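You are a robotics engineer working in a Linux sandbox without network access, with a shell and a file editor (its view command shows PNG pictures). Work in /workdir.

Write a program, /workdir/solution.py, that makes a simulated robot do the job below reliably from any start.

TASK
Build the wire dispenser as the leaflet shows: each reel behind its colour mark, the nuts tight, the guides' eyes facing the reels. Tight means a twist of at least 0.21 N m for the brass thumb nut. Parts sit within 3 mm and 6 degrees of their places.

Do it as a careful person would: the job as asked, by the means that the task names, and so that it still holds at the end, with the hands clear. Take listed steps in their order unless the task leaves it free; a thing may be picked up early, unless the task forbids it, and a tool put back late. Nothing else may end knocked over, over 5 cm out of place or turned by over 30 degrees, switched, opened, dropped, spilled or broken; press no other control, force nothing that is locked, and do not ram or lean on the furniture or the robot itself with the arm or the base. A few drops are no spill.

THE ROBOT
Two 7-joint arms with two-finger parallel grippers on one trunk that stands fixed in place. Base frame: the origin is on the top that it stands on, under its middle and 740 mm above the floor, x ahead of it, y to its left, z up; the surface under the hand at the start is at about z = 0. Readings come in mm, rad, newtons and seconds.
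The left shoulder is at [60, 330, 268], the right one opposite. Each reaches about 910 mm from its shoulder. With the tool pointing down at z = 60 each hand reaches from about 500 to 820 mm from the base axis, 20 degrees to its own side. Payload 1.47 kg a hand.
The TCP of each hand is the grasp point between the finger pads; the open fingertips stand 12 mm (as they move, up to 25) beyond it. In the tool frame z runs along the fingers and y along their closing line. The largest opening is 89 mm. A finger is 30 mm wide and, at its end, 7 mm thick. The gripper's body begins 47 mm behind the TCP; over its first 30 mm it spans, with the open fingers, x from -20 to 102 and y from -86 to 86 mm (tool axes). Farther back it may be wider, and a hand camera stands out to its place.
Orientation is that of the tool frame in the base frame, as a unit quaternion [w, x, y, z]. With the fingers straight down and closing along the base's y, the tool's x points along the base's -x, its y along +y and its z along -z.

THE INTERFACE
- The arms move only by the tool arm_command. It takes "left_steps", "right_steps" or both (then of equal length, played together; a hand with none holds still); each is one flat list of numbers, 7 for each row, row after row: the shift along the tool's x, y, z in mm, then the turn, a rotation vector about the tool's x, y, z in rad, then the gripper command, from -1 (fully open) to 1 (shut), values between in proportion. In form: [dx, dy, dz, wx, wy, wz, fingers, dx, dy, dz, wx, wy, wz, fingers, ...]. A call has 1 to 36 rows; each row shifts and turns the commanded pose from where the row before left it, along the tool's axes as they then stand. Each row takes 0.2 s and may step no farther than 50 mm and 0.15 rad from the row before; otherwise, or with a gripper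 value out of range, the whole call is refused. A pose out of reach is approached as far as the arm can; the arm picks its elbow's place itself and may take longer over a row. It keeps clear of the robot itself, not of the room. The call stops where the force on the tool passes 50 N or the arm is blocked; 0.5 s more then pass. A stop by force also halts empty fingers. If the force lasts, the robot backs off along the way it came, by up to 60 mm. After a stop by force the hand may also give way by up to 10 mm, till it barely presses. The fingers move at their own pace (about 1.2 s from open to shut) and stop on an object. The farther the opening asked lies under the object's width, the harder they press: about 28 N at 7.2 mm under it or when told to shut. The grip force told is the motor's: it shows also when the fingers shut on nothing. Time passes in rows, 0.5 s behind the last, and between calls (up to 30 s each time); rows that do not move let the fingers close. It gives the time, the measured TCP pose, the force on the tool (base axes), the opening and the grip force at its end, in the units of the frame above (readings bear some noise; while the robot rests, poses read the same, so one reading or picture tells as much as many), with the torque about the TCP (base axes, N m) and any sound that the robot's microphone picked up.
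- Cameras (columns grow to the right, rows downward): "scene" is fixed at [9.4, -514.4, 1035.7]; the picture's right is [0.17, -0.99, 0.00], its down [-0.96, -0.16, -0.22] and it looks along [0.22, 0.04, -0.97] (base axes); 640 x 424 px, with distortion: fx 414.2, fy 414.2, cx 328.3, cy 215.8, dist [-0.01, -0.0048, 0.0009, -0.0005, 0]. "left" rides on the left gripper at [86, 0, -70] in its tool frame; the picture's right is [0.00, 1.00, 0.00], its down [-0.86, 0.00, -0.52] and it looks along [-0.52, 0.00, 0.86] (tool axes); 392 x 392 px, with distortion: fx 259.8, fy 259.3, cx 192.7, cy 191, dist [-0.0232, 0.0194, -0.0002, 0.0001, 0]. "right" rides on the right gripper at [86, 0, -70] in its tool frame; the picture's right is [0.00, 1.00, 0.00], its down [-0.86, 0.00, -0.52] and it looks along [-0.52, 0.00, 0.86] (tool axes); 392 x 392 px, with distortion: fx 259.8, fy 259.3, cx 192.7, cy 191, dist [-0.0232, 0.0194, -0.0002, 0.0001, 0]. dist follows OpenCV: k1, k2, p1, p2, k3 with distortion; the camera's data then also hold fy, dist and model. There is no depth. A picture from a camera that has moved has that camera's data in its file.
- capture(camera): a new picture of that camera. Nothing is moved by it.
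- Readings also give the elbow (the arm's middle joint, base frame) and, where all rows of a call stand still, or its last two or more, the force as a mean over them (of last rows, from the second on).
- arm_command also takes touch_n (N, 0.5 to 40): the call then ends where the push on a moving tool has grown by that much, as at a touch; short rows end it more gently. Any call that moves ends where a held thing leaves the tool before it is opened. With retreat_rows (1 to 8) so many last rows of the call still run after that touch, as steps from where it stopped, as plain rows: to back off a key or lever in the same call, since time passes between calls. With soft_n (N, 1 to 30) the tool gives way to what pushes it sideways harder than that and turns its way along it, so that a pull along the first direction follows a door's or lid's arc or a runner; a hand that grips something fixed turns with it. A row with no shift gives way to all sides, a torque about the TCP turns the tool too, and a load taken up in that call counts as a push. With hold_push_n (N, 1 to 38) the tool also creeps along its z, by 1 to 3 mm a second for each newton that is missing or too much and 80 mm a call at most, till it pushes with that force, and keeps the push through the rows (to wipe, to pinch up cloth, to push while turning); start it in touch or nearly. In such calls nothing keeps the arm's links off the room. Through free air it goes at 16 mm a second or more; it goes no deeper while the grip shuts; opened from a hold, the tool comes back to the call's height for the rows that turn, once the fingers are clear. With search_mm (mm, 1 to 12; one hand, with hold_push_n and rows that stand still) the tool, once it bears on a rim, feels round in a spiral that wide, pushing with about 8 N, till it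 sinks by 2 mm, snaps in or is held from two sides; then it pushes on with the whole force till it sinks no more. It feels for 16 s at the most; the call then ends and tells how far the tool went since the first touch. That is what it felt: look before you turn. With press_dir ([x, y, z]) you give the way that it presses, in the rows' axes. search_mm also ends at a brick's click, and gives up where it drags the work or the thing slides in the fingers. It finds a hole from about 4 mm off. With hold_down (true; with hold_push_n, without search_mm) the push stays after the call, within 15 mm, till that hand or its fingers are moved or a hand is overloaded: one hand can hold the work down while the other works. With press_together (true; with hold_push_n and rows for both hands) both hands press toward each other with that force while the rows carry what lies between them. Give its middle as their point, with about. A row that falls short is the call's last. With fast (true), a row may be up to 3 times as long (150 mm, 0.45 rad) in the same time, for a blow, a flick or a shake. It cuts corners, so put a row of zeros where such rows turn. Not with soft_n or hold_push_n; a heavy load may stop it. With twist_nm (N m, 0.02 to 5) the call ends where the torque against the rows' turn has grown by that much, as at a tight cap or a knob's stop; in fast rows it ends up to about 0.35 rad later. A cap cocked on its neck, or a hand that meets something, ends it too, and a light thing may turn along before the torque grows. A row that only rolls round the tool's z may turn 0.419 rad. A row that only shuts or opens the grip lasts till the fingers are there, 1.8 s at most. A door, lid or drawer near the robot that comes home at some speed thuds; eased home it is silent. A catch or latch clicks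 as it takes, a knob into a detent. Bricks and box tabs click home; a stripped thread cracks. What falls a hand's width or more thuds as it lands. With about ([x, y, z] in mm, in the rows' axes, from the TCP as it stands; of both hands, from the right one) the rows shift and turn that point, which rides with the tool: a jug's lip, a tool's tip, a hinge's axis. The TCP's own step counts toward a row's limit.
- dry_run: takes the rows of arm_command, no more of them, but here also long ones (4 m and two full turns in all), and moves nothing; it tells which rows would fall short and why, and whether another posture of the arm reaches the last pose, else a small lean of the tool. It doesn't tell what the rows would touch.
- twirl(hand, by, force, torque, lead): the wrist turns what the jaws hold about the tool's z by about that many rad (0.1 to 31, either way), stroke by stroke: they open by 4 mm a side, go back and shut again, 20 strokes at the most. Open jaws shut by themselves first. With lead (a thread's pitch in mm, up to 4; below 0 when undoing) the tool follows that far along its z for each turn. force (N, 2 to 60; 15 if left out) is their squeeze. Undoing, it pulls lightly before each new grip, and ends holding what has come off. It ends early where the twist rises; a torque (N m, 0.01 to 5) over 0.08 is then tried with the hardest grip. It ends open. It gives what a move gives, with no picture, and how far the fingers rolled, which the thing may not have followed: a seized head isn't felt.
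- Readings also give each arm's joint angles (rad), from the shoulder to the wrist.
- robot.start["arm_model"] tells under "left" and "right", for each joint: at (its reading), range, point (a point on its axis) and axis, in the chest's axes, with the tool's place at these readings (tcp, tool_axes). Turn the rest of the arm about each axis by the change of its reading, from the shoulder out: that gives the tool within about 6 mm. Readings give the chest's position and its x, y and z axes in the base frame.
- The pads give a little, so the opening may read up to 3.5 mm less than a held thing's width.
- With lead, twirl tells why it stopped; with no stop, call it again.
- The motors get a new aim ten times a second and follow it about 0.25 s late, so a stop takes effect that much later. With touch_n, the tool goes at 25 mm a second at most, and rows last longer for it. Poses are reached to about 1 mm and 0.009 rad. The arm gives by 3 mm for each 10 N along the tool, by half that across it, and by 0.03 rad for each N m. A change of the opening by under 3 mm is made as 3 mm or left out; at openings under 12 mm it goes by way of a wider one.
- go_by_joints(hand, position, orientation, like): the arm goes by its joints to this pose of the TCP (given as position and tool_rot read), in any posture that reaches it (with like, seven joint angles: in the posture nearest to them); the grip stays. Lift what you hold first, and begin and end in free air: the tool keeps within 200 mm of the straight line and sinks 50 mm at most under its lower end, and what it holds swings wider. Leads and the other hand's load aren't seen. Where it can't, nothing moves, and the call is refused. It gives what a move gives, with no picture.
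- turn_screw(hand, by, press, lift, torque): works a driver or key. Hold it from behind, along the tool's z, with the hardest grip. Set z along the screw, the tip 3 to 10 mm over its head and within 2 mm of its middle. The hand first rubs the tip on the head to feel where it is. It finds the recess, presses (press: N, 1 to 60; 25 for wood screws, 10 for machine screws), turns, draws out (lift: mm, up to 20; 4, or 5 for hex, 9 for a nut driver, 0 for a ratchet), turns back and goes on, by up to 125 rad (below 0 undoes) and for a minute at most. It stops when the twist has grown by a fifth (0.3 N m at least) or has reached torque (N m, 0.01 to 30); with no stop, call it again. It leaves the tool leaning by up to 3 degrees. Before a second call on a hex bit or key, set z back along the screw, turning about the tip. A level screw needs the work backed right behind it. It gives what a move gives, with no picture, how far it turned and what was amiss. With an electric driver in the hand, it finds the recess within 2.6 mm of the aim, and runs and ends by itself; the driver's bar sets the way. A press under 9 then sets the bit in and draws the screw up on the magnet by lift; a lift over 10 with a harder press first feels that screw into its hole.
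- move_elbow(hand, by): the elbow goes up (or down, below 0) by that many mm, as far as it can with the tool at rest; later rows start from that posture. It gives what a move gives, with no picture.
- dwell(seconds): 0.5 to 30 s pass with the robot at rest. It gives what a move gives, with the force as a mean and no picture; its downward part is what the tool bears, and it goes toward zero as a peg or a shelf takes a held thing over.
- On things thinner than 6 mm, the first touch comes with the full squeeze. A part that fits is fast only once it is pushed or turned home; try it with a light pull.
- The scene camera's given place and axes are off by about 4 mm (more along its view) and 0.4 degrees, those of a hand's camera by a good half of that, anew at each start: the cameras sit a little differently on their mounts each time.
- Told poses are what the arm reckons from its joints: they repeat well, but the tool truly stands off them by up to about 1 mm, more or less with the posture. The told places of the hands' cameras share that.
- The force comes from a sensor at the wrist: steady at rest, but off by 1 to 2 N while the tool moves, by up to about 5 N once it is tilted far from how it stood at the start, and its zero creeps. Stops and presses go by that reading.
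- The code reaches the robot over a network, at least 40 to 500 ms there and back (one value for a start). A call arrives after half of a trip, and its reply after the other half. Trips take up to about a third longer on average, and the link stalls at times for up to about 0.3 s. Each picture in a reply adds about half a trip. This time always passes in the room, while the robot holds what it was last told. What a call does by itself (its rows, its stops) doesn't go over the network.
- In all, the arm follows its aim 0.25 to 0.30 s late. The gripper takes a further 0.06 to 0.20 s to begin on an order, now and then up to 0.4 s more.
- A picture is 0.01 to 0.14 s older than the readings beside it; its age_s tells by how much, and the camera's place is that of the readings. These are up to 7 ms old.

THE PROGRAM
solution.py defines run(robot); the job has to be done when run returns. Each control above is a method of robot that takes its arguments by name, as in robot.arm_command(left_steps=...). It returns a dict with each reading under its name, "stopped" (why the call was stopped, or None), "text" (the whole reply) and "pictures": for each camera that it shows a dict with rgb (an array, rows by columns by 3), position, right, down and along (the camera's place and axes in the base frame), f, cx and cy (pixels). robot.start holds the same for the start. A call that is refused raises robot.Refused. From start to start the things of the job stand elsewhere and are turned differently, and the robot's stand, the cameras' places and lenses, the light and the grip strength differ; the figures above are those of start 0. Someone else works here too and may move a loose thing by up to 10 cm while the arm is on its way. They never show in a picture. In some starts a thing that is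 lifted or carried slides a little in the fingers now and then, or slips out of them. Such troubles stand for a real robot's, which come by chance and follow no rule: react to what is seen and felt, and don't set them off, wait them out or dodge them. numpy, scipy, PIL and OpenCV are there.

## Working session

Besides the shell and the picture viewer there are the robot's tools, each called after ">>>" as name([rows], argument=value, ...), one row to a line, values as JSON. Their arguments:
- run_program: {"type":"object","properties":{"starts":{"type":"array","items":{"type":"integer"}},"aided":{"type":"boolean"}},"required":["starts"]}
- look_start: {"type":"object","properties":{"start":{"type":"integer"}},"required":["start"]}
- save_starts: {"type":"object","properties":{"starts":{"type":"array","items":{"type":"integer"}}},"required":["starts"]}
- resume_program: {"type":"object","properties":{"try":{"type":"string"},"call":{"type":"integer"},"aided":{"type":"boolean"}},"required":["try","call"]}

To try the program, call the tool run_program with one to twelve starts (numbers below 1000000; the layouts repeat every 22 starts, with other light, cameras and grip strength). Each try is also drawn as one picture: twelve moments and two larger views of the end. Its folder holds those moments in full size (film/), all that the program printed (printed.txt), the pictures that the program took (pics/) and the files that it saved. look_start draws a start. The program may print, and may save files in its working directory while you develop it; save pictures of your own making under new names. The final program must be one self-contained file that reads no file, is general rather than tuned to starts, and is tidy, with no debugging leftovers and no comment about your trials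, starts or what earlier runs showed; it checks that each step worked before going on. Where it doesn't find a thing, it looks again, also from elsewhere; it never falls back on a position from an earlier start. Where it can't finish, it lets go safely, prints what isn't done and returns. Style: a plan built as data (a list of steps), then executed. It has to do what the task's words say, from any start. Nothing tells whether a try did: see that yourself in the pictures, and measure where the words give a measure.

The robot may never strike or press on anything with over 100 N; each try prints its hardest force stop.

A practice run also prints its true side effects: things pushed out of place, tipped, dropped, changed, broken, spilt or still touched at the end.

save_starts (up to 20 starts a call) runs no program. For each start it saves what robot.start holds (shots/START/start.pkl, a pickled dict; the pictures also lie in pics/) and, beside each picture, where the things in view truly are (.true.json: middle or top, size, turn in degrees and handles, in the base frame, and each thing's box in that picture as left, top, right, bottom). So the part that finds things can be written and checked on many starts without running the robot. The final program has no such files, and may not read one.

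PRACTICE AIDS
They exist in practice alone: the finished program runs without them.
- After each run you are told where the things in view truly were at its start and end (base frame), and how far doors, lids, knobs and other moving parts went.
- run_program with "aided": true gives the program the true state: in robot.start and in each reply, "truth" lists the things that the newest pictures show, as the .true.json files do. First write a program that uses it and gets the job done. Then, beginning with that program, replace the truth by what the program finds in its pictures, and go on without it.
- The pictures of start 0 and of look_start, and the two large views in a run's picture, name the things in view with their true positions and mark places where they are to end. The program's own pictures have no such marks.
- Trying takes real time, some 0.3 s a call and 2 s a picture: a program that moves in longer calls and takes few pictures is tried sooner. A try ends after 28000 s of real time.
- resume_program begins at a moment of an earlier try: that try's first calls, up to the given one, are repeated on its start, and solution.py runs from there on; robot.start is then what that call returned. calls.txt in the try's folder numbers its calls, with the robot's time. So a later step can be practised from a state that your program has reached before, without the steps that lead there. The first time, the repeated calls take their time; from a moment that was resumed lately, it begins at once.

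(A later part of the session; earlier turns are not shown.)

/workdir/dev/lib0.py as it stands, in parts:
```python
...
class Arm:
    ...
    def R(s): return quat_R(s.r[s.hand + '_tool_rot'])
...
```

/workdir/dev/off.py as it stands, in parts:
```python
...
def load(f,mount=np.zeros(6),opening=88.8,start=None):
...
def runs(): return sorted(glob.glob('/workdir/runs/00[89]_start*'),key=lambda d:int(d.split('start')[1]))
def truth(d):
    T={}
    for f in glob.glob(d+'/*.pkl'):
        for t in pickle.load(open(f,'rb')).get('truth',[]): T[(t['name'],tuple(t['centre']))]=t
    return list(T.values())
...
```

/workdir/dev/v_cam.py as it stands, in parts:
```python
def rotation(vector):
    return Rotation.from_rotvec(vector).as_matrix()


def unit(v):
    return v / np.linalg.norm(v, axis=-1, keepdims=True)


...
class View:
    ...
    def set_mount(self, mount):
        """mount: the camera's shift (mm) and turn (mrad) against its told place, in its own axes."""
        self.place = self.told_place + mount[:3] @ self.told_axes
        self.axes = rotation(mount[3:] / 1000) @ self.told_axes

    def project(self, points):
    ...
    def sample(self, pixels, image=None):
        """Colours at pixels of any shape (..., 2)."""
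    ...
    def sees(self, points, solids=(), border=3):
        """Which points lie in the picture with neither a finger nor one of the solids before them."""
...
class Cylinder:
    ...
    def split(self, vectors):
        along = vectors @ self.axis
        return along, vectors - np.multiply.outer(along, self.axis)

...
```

View /workdir/tmp/a.png

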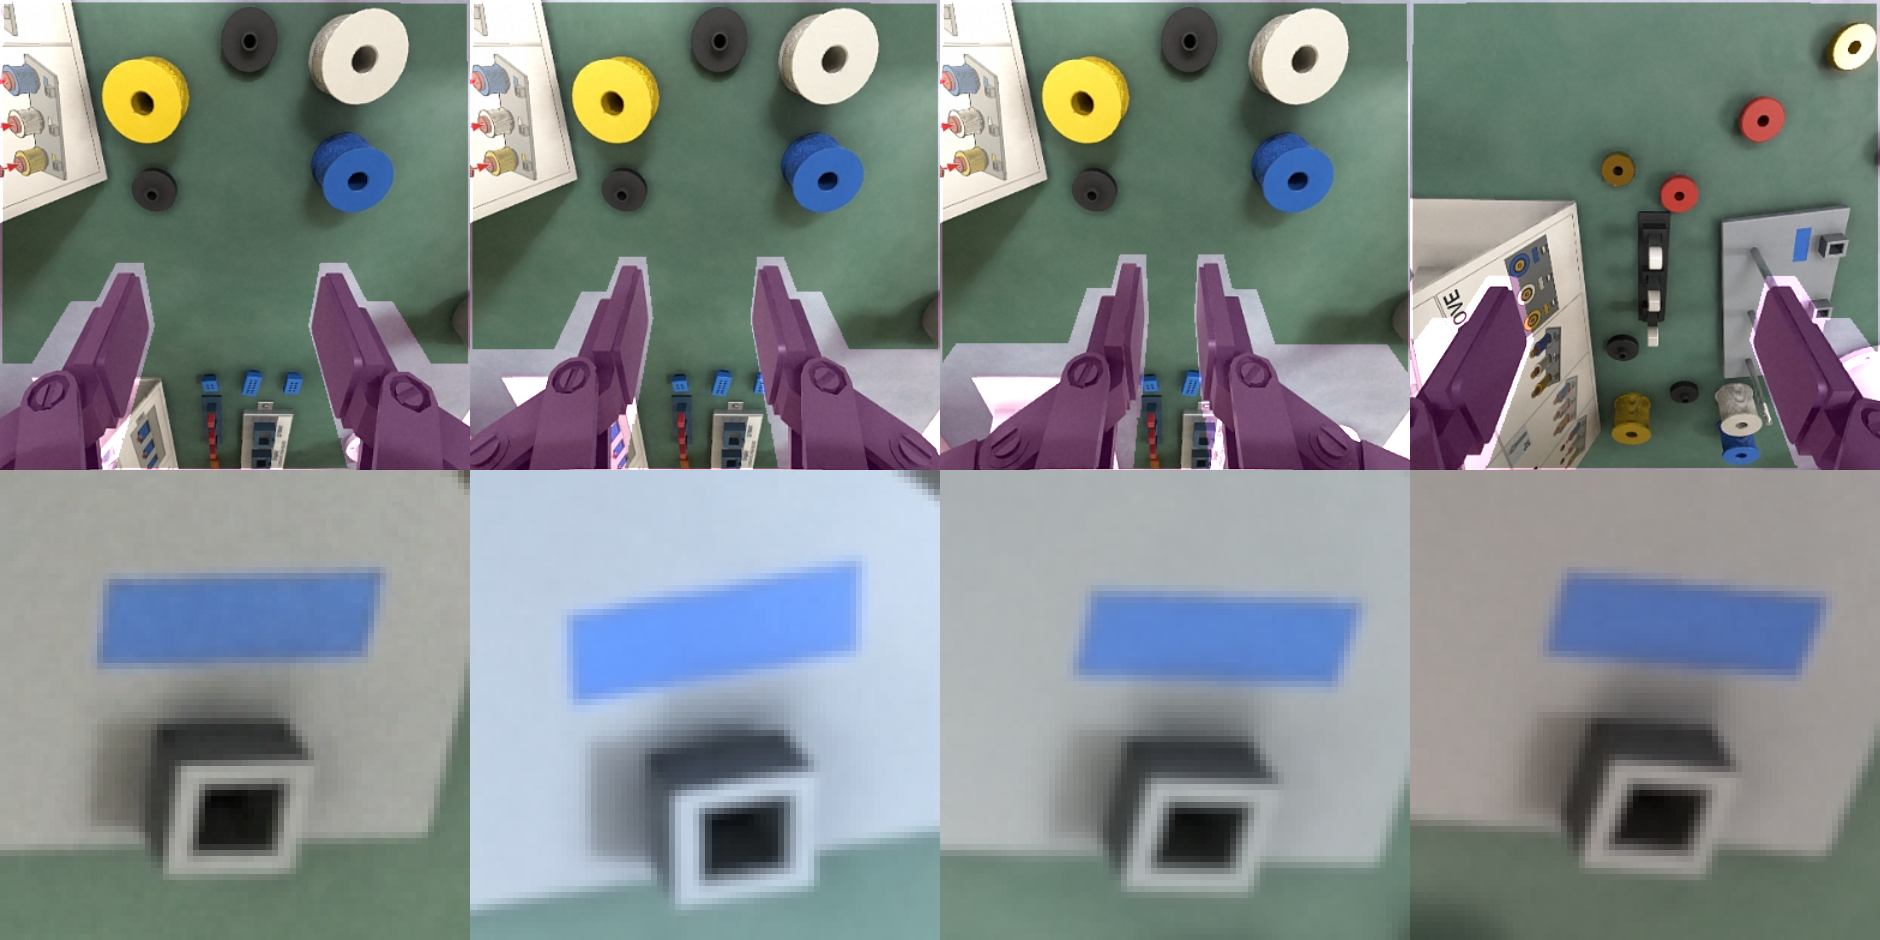

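```bash
cd /workdir; cat > tmp/t.py <<'E'
exec(open('dev/off.py').read())
d='runs/005_start0'
L=[l for l in open(d+'/printed.txt') if l.startswith(' ')][-13:]
names=['b0','b1','b2','b3','b4','b5','b6','b7','b8','b9','c0','c1']
th=np.arcsin(0.517); M=np.array([[0,1,0],[-np.cos(th),0,-np.sin(th)],[-np.sin(th),0,np.cos(th)]])
for n,l in zip(names,L[1:]):
    p=np.array(re.search(r'\[([^\]]*)\]',l).group(1).split(),float); q=eval(re.findall(r'\[[^\]]*\]',l)[1])
    v=load(f'{d}/{n}.pkl',start='shots/0/start.pkl'); R=Rotation.from_quat(np.roll(q,-1)).as_matrix()
    Rc=v.told_axes.T@M
    print(n,'tool frame',(v.told_place-p)@Rc,'world resid',v.told_place-p-Rc@[86,0,-71],'rot mrad',Rotation.from_matrix(R.T@Rc).as_rotvec()*1000)
E
python3 tmp/t.py
```

```text
b0 tool frame [ 85.05   1.   -70.14] world resid [-1.    1.27  0.16] rot mrad [ 0.41 -0.18 -0.68]
b1 tool frame [ 84.66   0.7  -70.89] world resid [-0.7   0.86  1.03] rot mrad [ 0.72  1.15 -0.06]
b2 tool frame [ 85.21   0.89 -70.22] world resid [-0.89  1.09  0.2 ] rot mrad [-2.53  0.49 -1.72]
b3 tool frame [ 84.79   0.99 -70.56] world resid [-0.99  1.06  0.74] rot mrad [ 1.5  1.1 -2.2]
b4 tool frame [ 85.     0.49 -70.89] world resid [-0.5   1.   -0.12] rot mrad [ 0.38 -1.44 -2.14]
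b5 tool frame [ 85.63   0.7  -71.3 ] world resid [-0.7   0.36  0.3 ] rot mrad [-1.55 -0.91 -1.02]
b6 tool frame [ 85.09   0.95 -70.04] world resid [-0.95  1.32 -0.15] rot mrad [-1.79 -1.52 -1.36]
b7 tool frame [ 85.01   0.86 -70.69] world resid [-0.86  0.86  0.56] rot mrad [-1.85  0.67  0.02]
b8 tool frame [ 85.23   0.32 -70.69] world resid [-0.32  0.78 -0.31] rot mrad [-1.01  0.34 -2.7 ]
b9 tool frame [ 85.04  -0.06 -70.78] world resid [-0.89  0.37 -0.22] rot mrad [-0.93 -0.95 -0.33]
c0 tool frame [ 84.94   0.03 -71.  ] world resid [-1.04 -0.18  0.01] rot mrad [-0.38  1.13  0.72]
c1 tool frame [ 84.77   0.02 -71.2 ] world resid [-1.22 -0.19  0.19] rot mrad [-0.51 -3.02 -1.37]
```

```bash
cd /workdir; cat > dev/v_edge.py <<'E'
class Outline:
    """Points on a model's edges, in the model's own frame, with the way each edge runs.

    Each point has a number for its group of edges; the group's face lies to the left of the
    way it runs, as seen from the side that the face shows.
    """

    def __init__(self, groups):
        self.points = np.concatenate([points for points, _ in groups])
        self.ways = np.concatenate([ways for _, ways in groups])
        self.groups = np.concatenate([np.full(len(points), k) for k, (points, _) in enumerate(groups)])


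def rectangle(x, y, z, half_x, half_y, spacing):
    points, ways = [], []
    for (wx, wy), length, offset in (((1, 0), half_x, half_y), ((0, 1), half_y, half_x),
                                     ((-1, 0), half_x, half_y), ((0, -1), half_y, half_x)):
        for t in np.linspace(2 - length, length - 2, max(2, round(2 * length / spacing))):
            points.append([x + wx * t + wy * offset, y + wy * t - wx * offset, z])
            ways.append([wx, wy, 0.0])
    return np.array(points), np.array(ways)


def circle(radius, z, count):
    angle = np.linspace(0, 2 * np.pi, count, endpoint=False)
    cos, sin = np.cos(angle), np.sin(angle)
    return np.column_stack([radius * cos, radius * sin, z + 0 * cos]), np.column_stack([-sin, cos, 0 * cos])


def find_edges(view, points, ways, groups, reach):
    """Looks across each predicted edge, up to reach pixels, for the step from its face's colour to another.

    Returns the pixels found, the edges' normals there and which of them are clear steps.
    """
    pixels = view.project(points)
    along = unit(view.project(points + 0.2 * ways) - pixels + 1e-9)
    normals = np.column_stack([-along[:, 1], along[:, 0]])
    offsets = np.arange(-reach - 2, reach + 2.01, 0.5)
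    line = pixels[:, None] + normals[:, None] * offsets[None, :, None]
    profile = sum(view.sample(line + along[:, None] * t) for t in (-1, 0, 1)) / 3
    step = np.linalg.norm(profile[:, 6:-2] - profile[:, 2:-6], axis=-1)
    inner, offsets = profile[:, :-8], offsets[4:-4]
    score = np.sqrt(step) * np.exp(-0.5 * (offsets / (1.5 * reach)) ** 2)
    rows = np.arange(len(points))
    for group in np.unique(groups):
        members = groups == group
        face = np.median(inner[members, max(0, len(offsets) // 2 - int(reach))], axis=0)
        apart = np.linalg.norm(inner[members] - face, axis=-1) / (25 + 0.25 * np.linalg.norm(face))
        score[members] *= 1 / (1 + apart ** 2)
    peaks = (step[:, 1:-1] >= step[:, :-2]) & (step[:, 1:-1] >= step[:, 2:])
    best = np.argmax(score[:, 1:-1] * peaks, axis=1) + 1
    before, top, after = step[rows, best - 1], step[rows, best], step[rows, best + 1]
    shift = np.clip(0.25 * (before - after) / np.minimum(before - 2 * top + after, -1e-6), -0.25, 0.25)
    clear = peaks[rows, best - 1] & (top > 7)
    return pixels + normals * (offsets[best] + shift)[:, None], normals, clear


def solve(residuals, start, prior, scale):
    """Robust Gauss-Newton: residuals(x) in pixels, prior(x) in standard deviations."""
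    x = np.array(start, float)
    steps = 1e-3 * np.eye(len(x))
    for _ in range(6):
        r, p = residuals(x), prior(x)
        weight = 1 / np.sqrt(1 + (r / scale) ** 2)
        slope = np.column_stack([np.r_[(residuals(x + s) - r) * weight, prior(x + s) - p] / 1e-3 for s in steps])
        change = np.linalg.solve(slope.T @ slope + 1e-6 * np.eye(len(x)), -slope.T @ np.r_[r * weight, p])
        x += change
        if np.abs(change).max() < 0.01:
            break
    return x
E
cat > tmp/geo.py <<'E'
import os; os.environ['MODS']='v_head v_cam v_edge'
exec(open('dev/off.py').read())
# geometry g: pitch, mark v, mark hu, mark hv, socket v, socket z, socket half, plate hu, plate hv, mark z
G0=np.array([88,-20,20,7,-47,25,6,125,60,11.])
def outline(g):
    gr=[rectangle(u*g[0],g[1],g[9],g[2],g[3],2.5)for u in(-1,0,1)]+[rectangle(u*g[0],g[4],g[5],g[6],g[6],2.0) for u in(-1,0,1)]+[rectangle(0,0,11,g[7],g[8],6.01)]
    return gr
def O(g):
    # same counts for all g
    o0=Outline(outline(G0)); P=o0.points.copy()
    for k in range(7):
        m=o0.groups==k; u=(k%3)-1
        c0,h0,c,h,z=((u*88,-20),(20,7),(u*g[0],g[1]),g[2:4],g[9]) if k<3 else ((u*88,-47),(6,6),(u*g[0],g[4]),(g[6],g[6]),g[5]) if k<6 else ((0,0),(125,60),(0,0),g[7:9],11)
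        P[m,:2]=(P[m,:2]-c0)/h0*h+c; P[m,2]=z
    return P
o0=Outline(outline(G0))
def world(P,b): return P@rotation([0,0,np.radians(b[2])]).T+[b[0],b[1],0]
def solids(b):
    R=rotation([0,0,np.radians(b[2])])
    return [Cylinder(world(np.array([u,28,11.]),b),[0,0,1],6,82) for u in(-88,0,88)]+[Box(world(np.array([u,-47,17.5]),b),R,[11.5,11.5,6.4]) for u in(-88,0,88)]
res=[];ims=[]
for d in runs():
    V=[load(f'{d}/c{k}.pkl') for k in range(5)]
    t=[t for t in truth(d) if t['name']=='dispenser base'][0]; b0=np.array(t['centre'][:2]+[t['yaw']])
    x=np.r_[b0,np.zeros(6),G0,np.zeros(30)]
    def setm(x):
        for k,v in enumerate(V): v.set_mount(x[3:9]+x[19+6*k:25+6*k])
    for it,reach in enumerate((7,4,2,2)):
        setm(x); obs=[]
        for v in V:
            P=world(O(x[9:19]),x[:3]); W=o0.ways@rotation([0,0,np.radians(x[2])]).T
            s=v.sees(P,solids(x[:3]),border=5); idx=np.nonzero(s)[0]
            px,n,ok=find_edges(v,P[s],W[s],o0.groups[s],reach); obs.append((idx[ok],px[ok],n[ok]))
        def r(x):
            setm(x); P=world(O(x[9:19]),x[:3])
            return np.concatenate([((v.project(P[i])-px)*n).sum(1) for v,(i,px,n) in zip(V,obs)])
        x=solve(r,x,lambda x:np.r_[x[3:9]/5,(x[9:19]-G0)/(0.01 if it<1 else 3),x[19:]/np.tile([1,1,1,3,3,3],5)],0.3*reach/2)
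    rr=r(x); print(d[-7:],'base',x[:3]-b0,'mount',x[3:9],'geo',x[9:19],'med',np.median(abs(rr)).round(2),'view',x[19:].reshape(5,6).std(0))
    res.append(x[9:19])
print(np.mean(res,0),np.std(res,0))
E
time python3 tmp/geo.py
```

```text
_start0 base [-1.3  -0.24  0.57] mount [ 0.46 -1.56 -1.15  0.94 -0.24 -0.17] geo [ 88.18 -18.91  20.12   7.06 -46.18  24.07   6.21 124.72  59.51  11.95] med 0.09 view [0.12 0.1  0.06 0.42 0.39 0.27]
_start1 base [ 1.01 -0.58  0.11] mount [-0.66  0.17  2.36 -0.52 -3.49 -2.04] geo [ 88.42 -19.01  20.17   7.08 -46.42  23.93   6.19 125.03  59.67  11.81] med 0.09 view [0.12 0.16 0.21 0.54 0.77 0.3 ]
_start2 base [-0.85 -0.84 -0.14] mount [ 1.22 -2.82  1.39  5.41 -1.9  -1.14] geo [ 88.38 -18.9   20.15   7.07 -46.3   24.15   6.25 125.04  59.69  11.98] med 0.09 view [0.13 0.17 0.19 0.51 0.35 0.31]
_start3 base [-0.79  0.56  0.21] mount [ 2.35  0.46 -0.73  0.62  0.26  0.32] geo [ 88.1  -18.86  20.08   7.04 -46.01  24.63   6.   124.9   59.73  12.37] med 0.11 view [0.1  0.05 0.07 0.38 0.35 0.27]
_start4 base [ 0.35 -0.27  0.17] mount [-0.27  0.58  1.23  0.28  2.22  1.18] geo [ 88.26 -18.93  20.16   7.08 -46.17  24.34   6.2  124.97  59.71  12.15] med 0.09 view [0.1  0.1  0.13 0.53 0.21 1.07]
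_start5 base [ 0.36  0.07 -0.21] mount [ 0.53  0.88  4.39 -1.8  -1.57 -0.88] geo [ 88.53 -19.    20.19   7.1  -46.39  24.03   6.22 125.17  59.79  11.85] med 0.09 view [0.08 0.1  0.25 0.3  0.48 0.36]
_start6 base [-1.47  0.15 -0.43] mount [ 2.68 -2.3   4.08  2.78 -4.07 -2.07] geo [ 88.6  -19.    20.2    7.08 -46.3   24.48   6.06 125.51  60.01  12.09] med 0.1 view [0.12 0.14 0.19 0.2  0.49 0.37]
_start7 base [ 0.65 -1.03 -0.37] mount [-0.69  2.54  5.61  3.01 -2.04 -1.23] geo [ 88.67 -19.06  20.2    7.08 -46.41  24.38   6.1  125.54  60.    12.08] med 0.09 view [0.07 0.17 0.18 0.37 0.33 0.74]
_start8 base [ 0.03 -0.85 -0.52] mount [ 0.43 -2.51 -0.27  0.84 -3.2  -1.57] geo [ 88.21 -18.98  20.08   7.02 -46.23  24.41   5.92 125.02  59.8   12.11] med 0.12 view [0.24 0.15 0.18 0.95 1.26 0.39]
_start9 base [0.55 0.52 0.19] mount [ 1.99  0.45 -1.52 -0.1  -2.66 -1.32] geo [ 88.08 -18.87  20.12   7.04 -46.02  24.19   6.15 124.65  59.55  12.14] med 0.08 view [0.11 0.06 0.16 0.65 0.62 0.36]
start10 base [-0.65 -1.13 -0.13] mount [ 1.02  0.3  -1.26  3.27 -2.46 -1.34] geo [ 87.93 -18.89  20.06   7.04 -46.05  24.15   6.04 124.49  59.49  11.99] med 0.1 view [0.08 0.06 0.08 0.29 0.23 0.43]
start13 base [-0.89 -0.48 -0.69] mount [-0.16 -1.29  2.01  2.08 -1.42 -0.7 ] geo [ 88.36 -18.97  20.1    7.03 -46.21  24.47   5.92 125.24  59.93  12.19] med 0.11 view [0.12 0.09 0.21 0.36 0.58 0.54]
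start17 base [ 0.37 -0.12  0.21] mount [ 0.27 -1.13  0.75  2.19 -0.07 -0.04] geo [ 88.22 -18.92  20.15   7.05 -46.08  24.48   5.94 125.07  59.79  12.21] med 0.11 view [0.11 0.09 0.18 0.96 0.93 0.39]
start20 base [ 0.4  -1.15  0.47] mount [ 2.21  0.18  0.47 -2.34 -2.48 -1.34] geo [ 88.22 -18.92  20.13   7.05 -46.09  24.3    5.96 124.96  59.77  12.03] med 0.1 view [0.05 0.12 0.15 0.43 0.76 0.44]
start21 base [ 0.41 -0.06  0.36] mount [-0.67 -1.32  0.45  2.69  0.1  -0.05] geo [ 88.13 -18.87  20.1    7.04 -46.07  24.43   6.04 124.85  59.69  12.11] med 0.1 view [0.07 0.09 0.13 0.26 0.39 0.63]
[ 88.29 -18.94  20.13   7.06 -46.2   24.3    6.08 125.01  59.74  12.07] [0.2  0.06 0.04 0.02 0.14 0.19 0.11 0.28 0.15 0.14]
real	0m12.953s
user	0m13.014s
sys	0m0.080s
```

```bash
cd /workdir; ls -la . dev tmp runs | head -150
```

```text
.:
total 40
drwxr-xr-x  8 agent agent 4096 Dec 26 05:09 .
drwxr-xr-x 22 root  root  4096 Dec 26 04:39 ..
drwxr-xr-x  2 agent agent 4096 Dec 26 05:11 dev
drwxr-xr-x  2 agent agent 4096 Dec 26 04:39 pics
drwxr-xr-x 22 agent agent 4096 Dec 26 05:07 runs
drwxr-xr-x 26 agent agent 4096 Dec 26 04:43 shots
-rw-r--r--  1 agent agent 3244 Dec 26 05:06 solution.py
drwxr-xr-x  3 agent agent 4096 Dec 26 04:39 start0
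drwxr-xr-x  2 agent agent 4096 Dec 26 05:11 tmp

dev:
total 60
drwxr-xr-x 2 agent agent 4096 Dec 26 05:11 .
drwxr-xr-x 8 agent agent 4096 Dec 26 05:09 ..
-rw-r--r-- 1 agent agent 1951 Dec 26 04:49 cam.py
-rw-r--r-- 1 agent agent 1216 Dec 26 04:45 e1.py
-rw-r--r-- 1 agent agent 1246 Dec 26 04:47 e2.py
-rw-r--r-- 1 agent agent 1275 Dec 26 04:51 e3.py
-rw-r--r-- 1 agent agent 1938 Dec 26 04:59 e4.py
-rw-r--r-- 1 agent agent  824 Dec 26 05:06 e5.py
-rw-r--r-- 1 agent agent 2420 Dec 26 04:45 lib0.py
-rw-r--r-- 1 agent agent 1388 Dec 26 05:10 off.py
-rw-r--r-- 1 agent agent  852 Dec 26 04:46 show.py
-rw-r--r-- 1 agent agent 5804 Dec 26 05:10 v_cam.py
-rw-r--r-- 1 agent agent 3539 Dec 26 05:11 v_edge.py
-rw-r--r-- 1 agent agent  156 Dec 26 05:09 v_head.py

runs:
total 88
drwxr-xr-x 22 agent agent 4096 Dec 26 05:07 .
drwxr-xr-x  8 agent agent 4096 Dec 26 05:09 ..
drwxr-xr-x  3 agent agent 4096 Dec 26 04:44 003_start2
drwxr-xr-x  4 agent agent 4096 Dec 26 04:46 004_start0
drwxr-xr-x  4 agent agent 4096 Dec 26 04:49 005_start0
drwxr-xr-x  4 agent agent 4096 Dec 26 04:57 006_start0
drwxr-xr-x  4 agent agent 4096 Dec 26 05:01 007_start0
drwxr-xr-x  4 agent agent 4096 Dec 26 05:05 008_start2
drwxr-xr-x  4 agent agent 4096 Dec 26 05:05 008_start20
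drwxr-xr-x  4 agent agent 4096 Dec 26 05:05 008_start8
drwxr-xr-x  4 agent agent 4096 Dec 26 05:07 009_start0
drwxr-xr-x  4 agent agent 4096 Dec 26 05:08 009_start1
drwxr-xr-x  4 agent agent 4096 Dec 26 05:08 009_start10
drwxr-xr-x  4 agent agent 4096 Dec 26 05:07 009_start13
drwxr-xr-x  4 agent agent 4096 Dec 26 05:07 009_start17
drwxr-xr-x  4 agent agent 4096 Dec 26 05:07 009_start21
drwxr-xr-x  4 agent agent 4096 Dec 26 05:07 009_start3
drwxr-xr-x  4 agent agent 4096 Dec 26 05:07 009_start4
drwxr-xr-x  4 agent agent 4096 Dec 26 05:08 009_start5
drwxr-xr-x  4 agent agent 4096 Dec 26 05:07 009_start6
drwxr-xr-x  4 agent agent 4096 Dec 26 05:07 009_start7
drwxr-xr-x  4 agent agent 4096 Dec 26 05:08 009_start9

tmp:
total 12008
drwxr-xr-x 2 agent agent    4096 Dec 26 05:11 .
drwxr-xr-x 8 agent agent    4096 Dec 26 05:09 ..
-rw-r--r-- 1 agent agent 1032354 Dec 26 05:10 a.png
-rw-r--r-- 1 agent agent 2450495 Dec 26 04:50 b.png
-rw-r--r-- 1 agent agent    2258 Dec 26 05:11 geo.py
-rw-r--r-- 1 agent agent 2229078 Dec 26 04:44 m0.png
-rw-r--r-- 1 agent agent 2117983 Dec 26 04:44 m1.png
-rw-r--r-- 1 agent agent 2272888 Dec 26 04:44 m2.png
-rw-r--r-- 1 agent agent 2158014 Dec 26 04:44 m3.png
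-rw-r--r-- 1 agent agent     447 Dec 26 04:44 mont.py
-rw-r--r-- 1 agent agent     691 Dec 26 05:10 t.py
```

```bash
cd /workdir; cat dev/v_head.py dev/v_cam.py dev/v_edge.py dev/off.py dev/lib0.py dev/e5.py tmp/geo.py dev/show.py
```

```text
import math

import cv2
import numpy as np
from scipy import ndimage
from scipy.optimize import least_squares
from scipy.spatial.transform import Rotation

def rotation(vector):
    return Rotation.from_rotvec(vector).as_matrix()


def unit(v):
    return v / np.linalg.norm(v, axis=-1, keepdims=True)


def heading(degrees):
    return np.array([math.cos(math.radians(degrees)), math.sin(math.radians(degrees)), 0.0])


def fingertip(opening):
    """How far the fingertips stand beyond the TCP: they swing on 55 mm links."""
    return math.sqrt(55.0 ** 2 - (opening / 2 - 8.9) ** 2) - 30.0


class View:
    """One picture of the hand camera, with the tool's pose and the camera's corrected place."""

    def __init__(self, picture, reading, mount):
        self.rgb = picture['rgb'].astype(np.float32)
        self.focal = np.array([picture['f'], picture.get('fy', picture['f'])], float)
        self.centre = np.array([picture['cx'], picture['cy']], float)
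        self.dist = np.array(picture.get('dist', np.zeros(5)), float)
        left, _, right = np.linalg.svd(np.array([picture['right'], picture['down'], picture['along']], float))
        self.told_axes, self.told_place = left @ right, np.array(picture['position'], float)
        self.tcp = np.array(reading['right_position'], float)
        self.tool = Rotation.from_quat(np.roll(reading['right_tool_rot'], -1)).as_matrix()
        self.opening = reading['right_grip_width']
        self.set_mount(mount)

    def set_mount(self, mount):
        """mount: the camera's shift (mm) and turn (mrad) against its told place, in its own axes."""
        self.place = self.told_place + mount[:3] @ self.told_axes
        self.axes = rotation(mount[3:] / 1000) @ self.told_axes

    def project(self, points):
        local = (np.asarray(points, float) - self.place) @ self.axes.T
        flat = np.clip(local[..., :2] / np.maximum(local[..., 2:], 1.0), -2, 2)
        x, y = flat[..., 0], flat[..., 1]
        k1, k2, p1, p2, k3 = self.dist
        r2 = x * x + y * y
        radial = 1 + r2 * (k1 + r2 * (k2 + r2 * k3))
        bent = np.stack([x * radial + 2 * p1 * x * y + p2 * (r2 + 2 * x * x),
                         y * radial + p1 * (r2 + 2 * y * y) + 2 * p2 * x * y], -1)
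        return bent * self.focal + self.centre

    def sample(self, pixels, image=None):
        """Colours at pixels of any shape (..., 2)."""
        image = self.rgb if image is None else image
        flat = np.asarray(pixels, np.float32).reshape(-1, 2)
        side = int(math.ceil(math.sqrt(len(flat) + 1)))
        square = np.zeros((side * side, 2), np.float32)
        square[:len(flat)] = flat
        colours = cv2.remap(image, square.reshape(side, side, 2), None, cv2.INTER_LINEAR,
                            borderMode=cv2.BORDER_REPLICATE)
        return colours.reshape(side * side, -1)[:len(flat)].reshape(np.shape(pixels)[:-1] + image.shape[2:])

    def fingers(self):
        """The hand's own fingers and knuckles, as solids that hide things."""
        half, tip = max(self.opening, 0) / 2, fingertip(self.opening)
        solids = []
        for side in (-1, 1):
            for x, y0, y1, z0, z1 in ((16.5, -1, 9, -42, 1.5), (16.5, 2, 17, -48, -18), (19, 0, 45, -75, -42)):
                middle = np.array([0, side * (half + (y0 + y1) / 2), tip + (z0 + z1) / 2])
                solids.append(Box(self.tcp + self.tool @ middle, self.tool, [x, (y1 - y0) / 2, (z1 - z0) / 2]))
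        return solids

    def sees(self, points, solids=(), border=3):
        """Which points lie in the picture with neither a finger nor one of the solids before them."""
        pixels = self.project(points)
        seen = np.all((pixels > border) & (pixels < np.array(self.rgb.shape[1::-1]) - 1 - border), -1)
        for solid in [*self.fingers(), *solids]:
            seen &= ~solid.hides(self.place, points)
        return seen


def slab(start, step, half):
    """Where along start + t * step a coordinate enters and leaves -half..half."""
    step = np.where(np.abs(step) < 1e-9, 1e-9, step)
    a, b = (-half - start) / step, (half - start) / step
    return np.minimum(a, b), np.maximum(a, b)


class Box:
    def __init__(self, middle, axes, half):
        self.middle, self.axes, self.half = np.asarray(middle, float), axes, np.asarray(half, float)

    def hides(self, eye, points):
        enter, leave = slab((eye - self.middle) @ self.axes, (points - eye) @ self.axes, self.half)
        enter, leave = enter.max(-1), leave.min(-1)
        return (enter < leave) & (leave > 0) & (enter < 0.998)

    def distance(self, points):
        over = np.abs((points - self.middle) @ self.axes) - self.half
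        return np.linalg.norm(np.maximum(over, 0), axis=-1) + np.minimum(over.max(-1), 0)


class Cylinder:
    def __init__(self, foot, axis, radius, height):
        self.axis, self.radius, self.half = np.asarray(axis, float), radius, height / 2
        self.middle = np.asarray(foot, float) + self.axis * self.half

    def split(self, vectors):
        along = vectors @ self.axis
        return along, vectors - np.multiply.outer(along, self.axis)

    def hides(self, eye, points):
        (start_z, start), (step_z, step) = self.split(eye - self.middle), self.split(points - eye)
        a = np.maximum((step * step).sum(-1), 1e-9)
        nearest = -(step @ start) / a
        room = nearest ** 2 - (start @ start - self.radius ** 2) / a
        enter, leave = slab(start_z, step_z, self.half)
        root = np.sqrt(np.maximum(room, 0))
        enter, leave = np.maximum(enter, nearest - root), np.minimum(leave, nearest + root)
        return (room > 0) & (enter < leave) & (leave > 0) & (enter < 0.998)

    def distance(self, points):
        along, across = self.split(points - self.middle)
        over = np.stack([np.abs(along) - self.half, np.linalg.norm(across, axis=-1) - self.radius], -1)
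        return np.linalg.norm(np.maximum(over, 0), axis=-1) + np.minimum(over.max(-1), 0)
class Outline:
    """Points on a model's edges, in the model's own frame, with the way each edge runs.

    Each point has a number for its group of edges; the group's face lies to the left of the
    way it runs, as seen from the side that the face shows.
    """

    def __init__(self, groups):
        self.points = np.concatenate([points for points, _ in groups])
        self.ways = np.concatenate([ways for _, ways in groups])
        self.groups = np.concatenate([np.full(len(points), k) for k, (points, _) in enumerate(groups)])


def rectangle(x, y, z, half_x, half_y, spacing):
    points, ways = [], []
    for (wx, wy), length, offset in (((1, 0), half_x, half_y), ((0, 1), half_y, half_x),
                                     ((-1, 0), half_x, half_y), ((0, -1), half_y, half_x)):
        for t in np.linspace(2 - length, length - 2, max(2, round(2 * length / spacing))):
            points.append([x + wx * t + wy * offset, y + wy * t - wx * offset, z])
            ways.append([wx, wy, 0.0])
    return np.array(points), np.array(ways)


def circle(radius, z, count):
    angle = np.linspace(0, 2 * np.pi, count, endpoint=False)
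    cos, sin = np.cos(angle), np.sin(angle)
    return np.column_stack([radius * cos, radius * sin, z + 0 * cos]), np.column_stack([-sin, cos, 0 * cos])


def find_edges(view, points, ways, groups, reach):
    """Looks across each predicted edge, up to reach pixels, for the step from its face's colour to another.

    Returns the pixels found, the edges' normals there and which of them are clear steps.
    """
    pixels = view.project(points)
    along = unit(view.project(points + 0.2 * ways) - pixels + 1e-9)
    normals = np.column_stack([-along[:, 1], along[:, 0]])
    offsets = np.arange(-reach - 2, reach + 2.01, 0.5)
    line = pixels[:, None] + normals[:, None] * offsets[None, :, None]
    profile = sum(view.sample(line + along[:, None] * t) for t in (-1, 0, 1)) / 3
    step = np.linalg.norm(profile[:, 6:-2] - profile[:, 2:-6], axis=-1)
    inner, offsets = profile[:, :-8], offsets[4:-4]
    score = np.sqrt(step) * np.exp(-0.5 * (offsets / (1.5 * reach)) ** 2)
    rows = np.arange(len(points))
    for group in np.unique(groups):
        members = groups == group
        face = np.median(inner[members, max(0, len(offsets) // 2 - int(reach))], axis=0)
        apart = np.linalg.norm(inner[members] - face, axis=-1) / (25 + 0.25 * np.linalg.norm(face))
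        score[members] *= 1 / (1 + apart ** 2)
    peaks = (step[:, 1:-1] >= step[:, :-2]) & (step[:, 1:-1] >= step[:, 2:])
    best = np.argmax(score[:, 1:-1] * peaks, axis=1) + 1
    before, top, after = step[rows, best - 1], step[rows, best], step[rows, best + 1]
    shift = np.clip(0.25 * (before - after) / np.minimum(before - 2 * top + after, -1e-6), -0.25, 0.25)
    clear = peaks[rows, best - 1] & (top > 7)
    return pixels + normals * (offsets[best] + shift)[:, None], normals, clear


def solve(residuals, start, prior, scale):
    """Robust Gauss-Newton: residuals(x) in pixels, prior(x) in standard deviations."""
    x = np.array(start, float)
    steps = 1e-3 * np.eye(len(x))
    for _ in range(6):
        r, p = residuals(x), prior(x)
        weight = 1 / np.sqrt(1 + (r / scale) ** 2)
        slope = np.column_stack([np.r_[(residuals(x + s) - r) * weight, prior(x + s) - p] / 1e-3 for s in steps])
        change = np.linalg.solve(slope.T @ slope + 1e-6 * np.eye(len(x)), -slope.T @ np.r_[r * weight, p])
        x += change
        if np.abs(change).max() < 0.01:
            break
    return x
import sys,glob,pickle,os,re,time
from PIL import Image
for f in os.environ.get('MODS','v_head v_cam').split(): exec(open(f'/workdir/dev/{f}.py').read())
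np.set_printoptions(precision=2,suppress=True,linewidth=200)
def load(f,mount=np.zeros(6),opening=88.8,start=None):
    r=pickle.load(open(f,'rb'))
    if 'reading' in r: 
        v=View(r['picture'],r['reading'],mount); v.rec=r; return v
    d=pickle.load(open(start or os.path.dirname(f)+'/start.pkl','rb'))
    v0=View(d['pictures']['right'],d,np.zeros(6))
    v=View(r['pictures']['right'],d,mount)
    v.tool=v.told_axes.T@v0.told_axes@v0.tool; v.tcp=v.told_place-v.tool@((v0.told_place-v0.tcp)@v0.tool); v.opening=opening; v.truth=r.get('truth')
    return v
def runs(): return sorted(glob.glob('/workdir/runs/00[89]_start*'),key=lambda d:int(d.split('start')[1]))
def truth(d):
    T={}
    for f in glob.glob(d+'/*.pkl'):
        for t in pickle.load(open(f,'rb')).get('truth',[]): T[(t['name'],tuple(t['centre']))]=t
    return list(T.values())
def save(ims,cols,name='/workdir/tmp/a.png'):
    H=max(i.shape[0] for i in ims);W=max(i.shape[1] for i in ims)
    ims=[np.pad(np.clip(i,0,255).astype(np.uint8),((0,H-i.shape[0]),(0,W-i.shape[1]),(0,0))) for i in ims]
    while len(ims)%cols: ims.append(np.zeros_like(ims[0]))
    Image.fromarray(np.vstack([np.hstack(ims[i:i+cols]) for i in range(0,len(ims),cols)])).save(name)
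import numpy as np, pickle, cv2, time, os
from scipy.spatial.transform import Rotation as Rot

def quat_R(q):
    return Rot.from_quat([q[1], q[2], q[3], q[0]]).as_matrix()
def R_quat(R):
    q = Rot.from_matrix(R).as_quat(); return [float(q[3]), float(q[0]), float(q[1]), float(q[2])]
def down(az, tilt=0.0):
    """tool x (camera side) points to azimuth az (deg); tilt>0 leans the fingers away from the camera side"""
    a = np.radians(az)
    x = np.array([np.cos(a), np.sin(a), 0]); z = np.array([0, 0, -1.0]); y = np.cross(z, x)
    R = np.column_stack([x, y, z])
    return R @ Rot.from_rotvec([0, -np.radians(tilt), 0]).as_matrix()

class Arm:
    def __init__(s, robot, hand):
        s.robot, s.hand = robot, hand
        s.r = robot.start; s.grip = -1.0; s.log = []
    @property
    def p(s): return np.array(s.r[s.hand + '_position'], float)
    @property
    def R(s): return quat_R(s.r[s.hand + '_tool_rot'])
    @property
    def q(s): return np.array(s.r[s.hand + '_joint angles'])
    def rows(s, p, R, step=40, rstep=0.14, p0=None, R0=None, n=None):
        p0 = s.p if p0 is None else p0; R0 = s.R if R0 is None else R0
        w = Rot.from_matrix(R0.T @ R).as_rotvec()
        d = np.array(p, float) - p0
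        n = n or max(1, int(np.ceil(max(np.linalg.norm(d) / step, np.linalg.norm(w) / rstep))))
        out = []; Rc = R0
        for i in range(n):
            out.append(list(Rc.T @ d / n) + list(w / n) + [s.grip])
            Rc = Rc @ Rot.from_rotvec(w / n).as_matrix()
        return out
    def cmd(s, rows, **kw):
        for i in range(0, len(rows), 36):
            s.r = s.robot.arm_command(**{s.hand + '_steps': [float(v) for r in rows[i:i + 36] for v in r]}, **kw)
            if s.r['stopped']: print('STOP', s.r['stopped']); break
        return s.r
    def move(s, p, R=None, step=40, **kw):
        return s.cmd(s.rows(p, s.R if R is None else R, step), **kw)
    def dry(s, rows):
        return s.robot.dry_run(**{s.hand + '_steps': [float(v) for r in rows for v in r]})
    def pic(s, name, cam=None):
        r = s.robot.capture(camera=cam or s.hand)
        pickle.dump(r, open(name + '.pkl', 'wb'))
        return r['pictures'][cam or s.hand]
    def state(s, tag=''):
        h = s.hand
        print(tag, s.r['clock'], s.p, s.r[h + '_tool_rot'], 'F', s.r[h + '_contact_force'], 'T', s.r[h + '_ft_torque'], 'w', s.r[h + '_grip_width'], s.r[h + '_grasp_force'], 'q', s.q)
def run(robot):
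    A = Arm(robot, 'right'); L = Arm(robot, 'left')
    pickle.dump(robot.start, open('start.pkl','wb'))
    L.move([330, 230, 380])
    A.r = L.r
    if A.p[0] > 400: A.move([380, A.p[1], 340])
    R = down(-35, -15)
    A.r = robot.go_by_joints(hand='right', position=[320, -620, 300], orientation=R_quat(R), like=[-0.8, -0.4, 0, 2.2, 0, 1.0, 0])
    A.move([320, -640, 280], down(0, -15)); A.pic('s0')
    A.move([340, -430, 280], down(0, -15)); A.pic('s1')
    A.move([330, -180, 280], down(0, -15)); A.pic('s2')
    b = [t for t in A.robot.start['truth'] if t['name'] == 'dispenser base'][0]
    c = np.array(b['centre'][:2])
    for k, (az, d, z) in enumerate([(0, 0, 150), (75, 20, 160), (-90, 20, 160), (-170, 50, 170), (0, 20, 230)]):
        A.move([c[0] + d, c[1], z], down(az)); A.pic('c%d' % k)
import os; os.environ['MODS']='v_head v_cam v_edge'
exec(open('dev/off.py').read())
# geometry g: pitch, mark v, mark hu, mark hv, socket v, socket z, socket half, plate hu, plate hv, mark z
G0=np.array([88,-20,20,7,-47,25,6,125,60,11.])
def outline(g):
    gr=[rectangle(u*g[0],g[1],g[9],g[2],g[3],2.5)for u in(-1,0,1)]+[rectangle(u*g[0],g[4],g[5],g[6],g[6],2.0) for u in(-1,0,1)]+[rectangle(0,0,11,g[7],g[8],6.01)]
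    return gr
def O(g):
    # same counts for all g
    o0=Outline(outline(G0)); P=o0.points.copy()
    for k in range(7):
        m=o0.groups==k; u=(k%3)-1
        c0,h0,c,h,z=((u*88,-20),(20,7),(u*g[0],g[1]),g[2:4],g[9]) if k<3 else ((u*88,-47),(6,6),(u*g[0],g[4]),(g[6],g[6]),g[5]) if k<6 else ((0,0),(125,60),(0,0),g[7:9],11)
        P[m,:2]=(P[m,:2]-c0)/h0*h+c; P[m,2]=z
    return P
o0=Outline(outline(G0))
def world(P,b): return P@rotation([0,0,np.radians(b[2])]).T+[b[0],b[1],0]
def solids(b):
    R=rotation([0,0,np.radians(b[2])])
    return [Cylinder(world(np.array([u,28,11.]),b),[0,0,1],6,82) for u in(-88,0,88)]+[Box(world(np.array([u,-47,17.5]),b),R,[11.5,11.5,6.4]) for u in(-88,0,88)]
res=[];ims=[]
for d in runs():
    V=[load(f'{d}/c{k}.pkl') for k in range(5)]
    t=[t for t in truth(d) if t['name']=='dispenser base'][0]; b0=np.array(t['centre'][:2]+[t['yaw']])
    x=np.r_[b0,np.zeros(6),G0,np.zeros(30)]
    def setm(x):
        for k,v in enumerate(V): v.set_mount(x[3:9]+x[19+6*k:25+6*k])
    for it,reach in enumerate((7,4,2,2)):
        setm(x); obs=[]
        for v in V:
            P=world(O(x[9:19]),x[:3]); W=o0.ways@rotation([0,0,np.radians(x[2])]).T
            s=v.sees(P,solids(x[:3]),border=5); idx=np.nonzero(s)[0]
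            px,n,ok=find_edges(v,P[s],W[s],o0.groups[s],reach); obs.append((idx[ok],px[ok],n[ok]))
        def r(x):
            setm(x); P=world(O(x[9:19]),x[:3])
            return np.concatenate([((v.project(P[i])-px)*n).sum(1) for v,(i,px,n) in zip(V,obs)])
        x=solve(r,x,lambda x:np.r_[x[3:9]/5,(x[9:19]-G0)/(0.01 if it<1 else 3),x[19:]/np.tile([1,1,1,3,3,3],5)],0.3*reach/2)
    rr=r(x); print(d[-7:],'base',x[:3]-b0,'mount',x[3:9],'geo',x[9:19],'med',np.median(abs(rr)).round(2),'view',x[19:].reshape(5,6).std(0))
    res.append(x[9:19])
print(np.mean(res,0),np.std(res,0))
import sys,pickle,cv2,numpy as np
from PIL import Image
# usage: show.py out scale cols files...
out,sc,cols=sys.argv[1],float(sys.argv[2]),int(sys.argv[3])
ims=[]
for f in sys.argv[4:]:
    if f.endswith('.pkl'):
        r=pickle.load(open(f,'rb')); 
        im=(list(r['pictures'].values())[0] if 'pictures' in r else r)['rgb']
    else: im=np.array(Image.open(f).convert('RGB'))
    im=cv2.resize(im,None,fx=sc,fy=sc,interpolation=cv2.INTER_CUBIC if sc>1 else cv2.INTER_AREA)
    cv2.putText(im,f.split('/')[-1][:-4],(3,14),0,0.5,(255,0,255),1)
    ims.append(im)
H=max(i.shape[0] for i in ims);W=max(i.shape[1] for i in ims)
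ims=[np.pad(i,((0,H-i.shape[0]),(0,W-i.shape[1]),(0,0))) for i in ims]
while len(ims)%cols: ims.append(np.zeros_like(ims[0]))
Image.fromarray(np.vstack([np.hstack(ims[i:i+cols]) for i in range(0,len(ims),cols)])).save(out)
```

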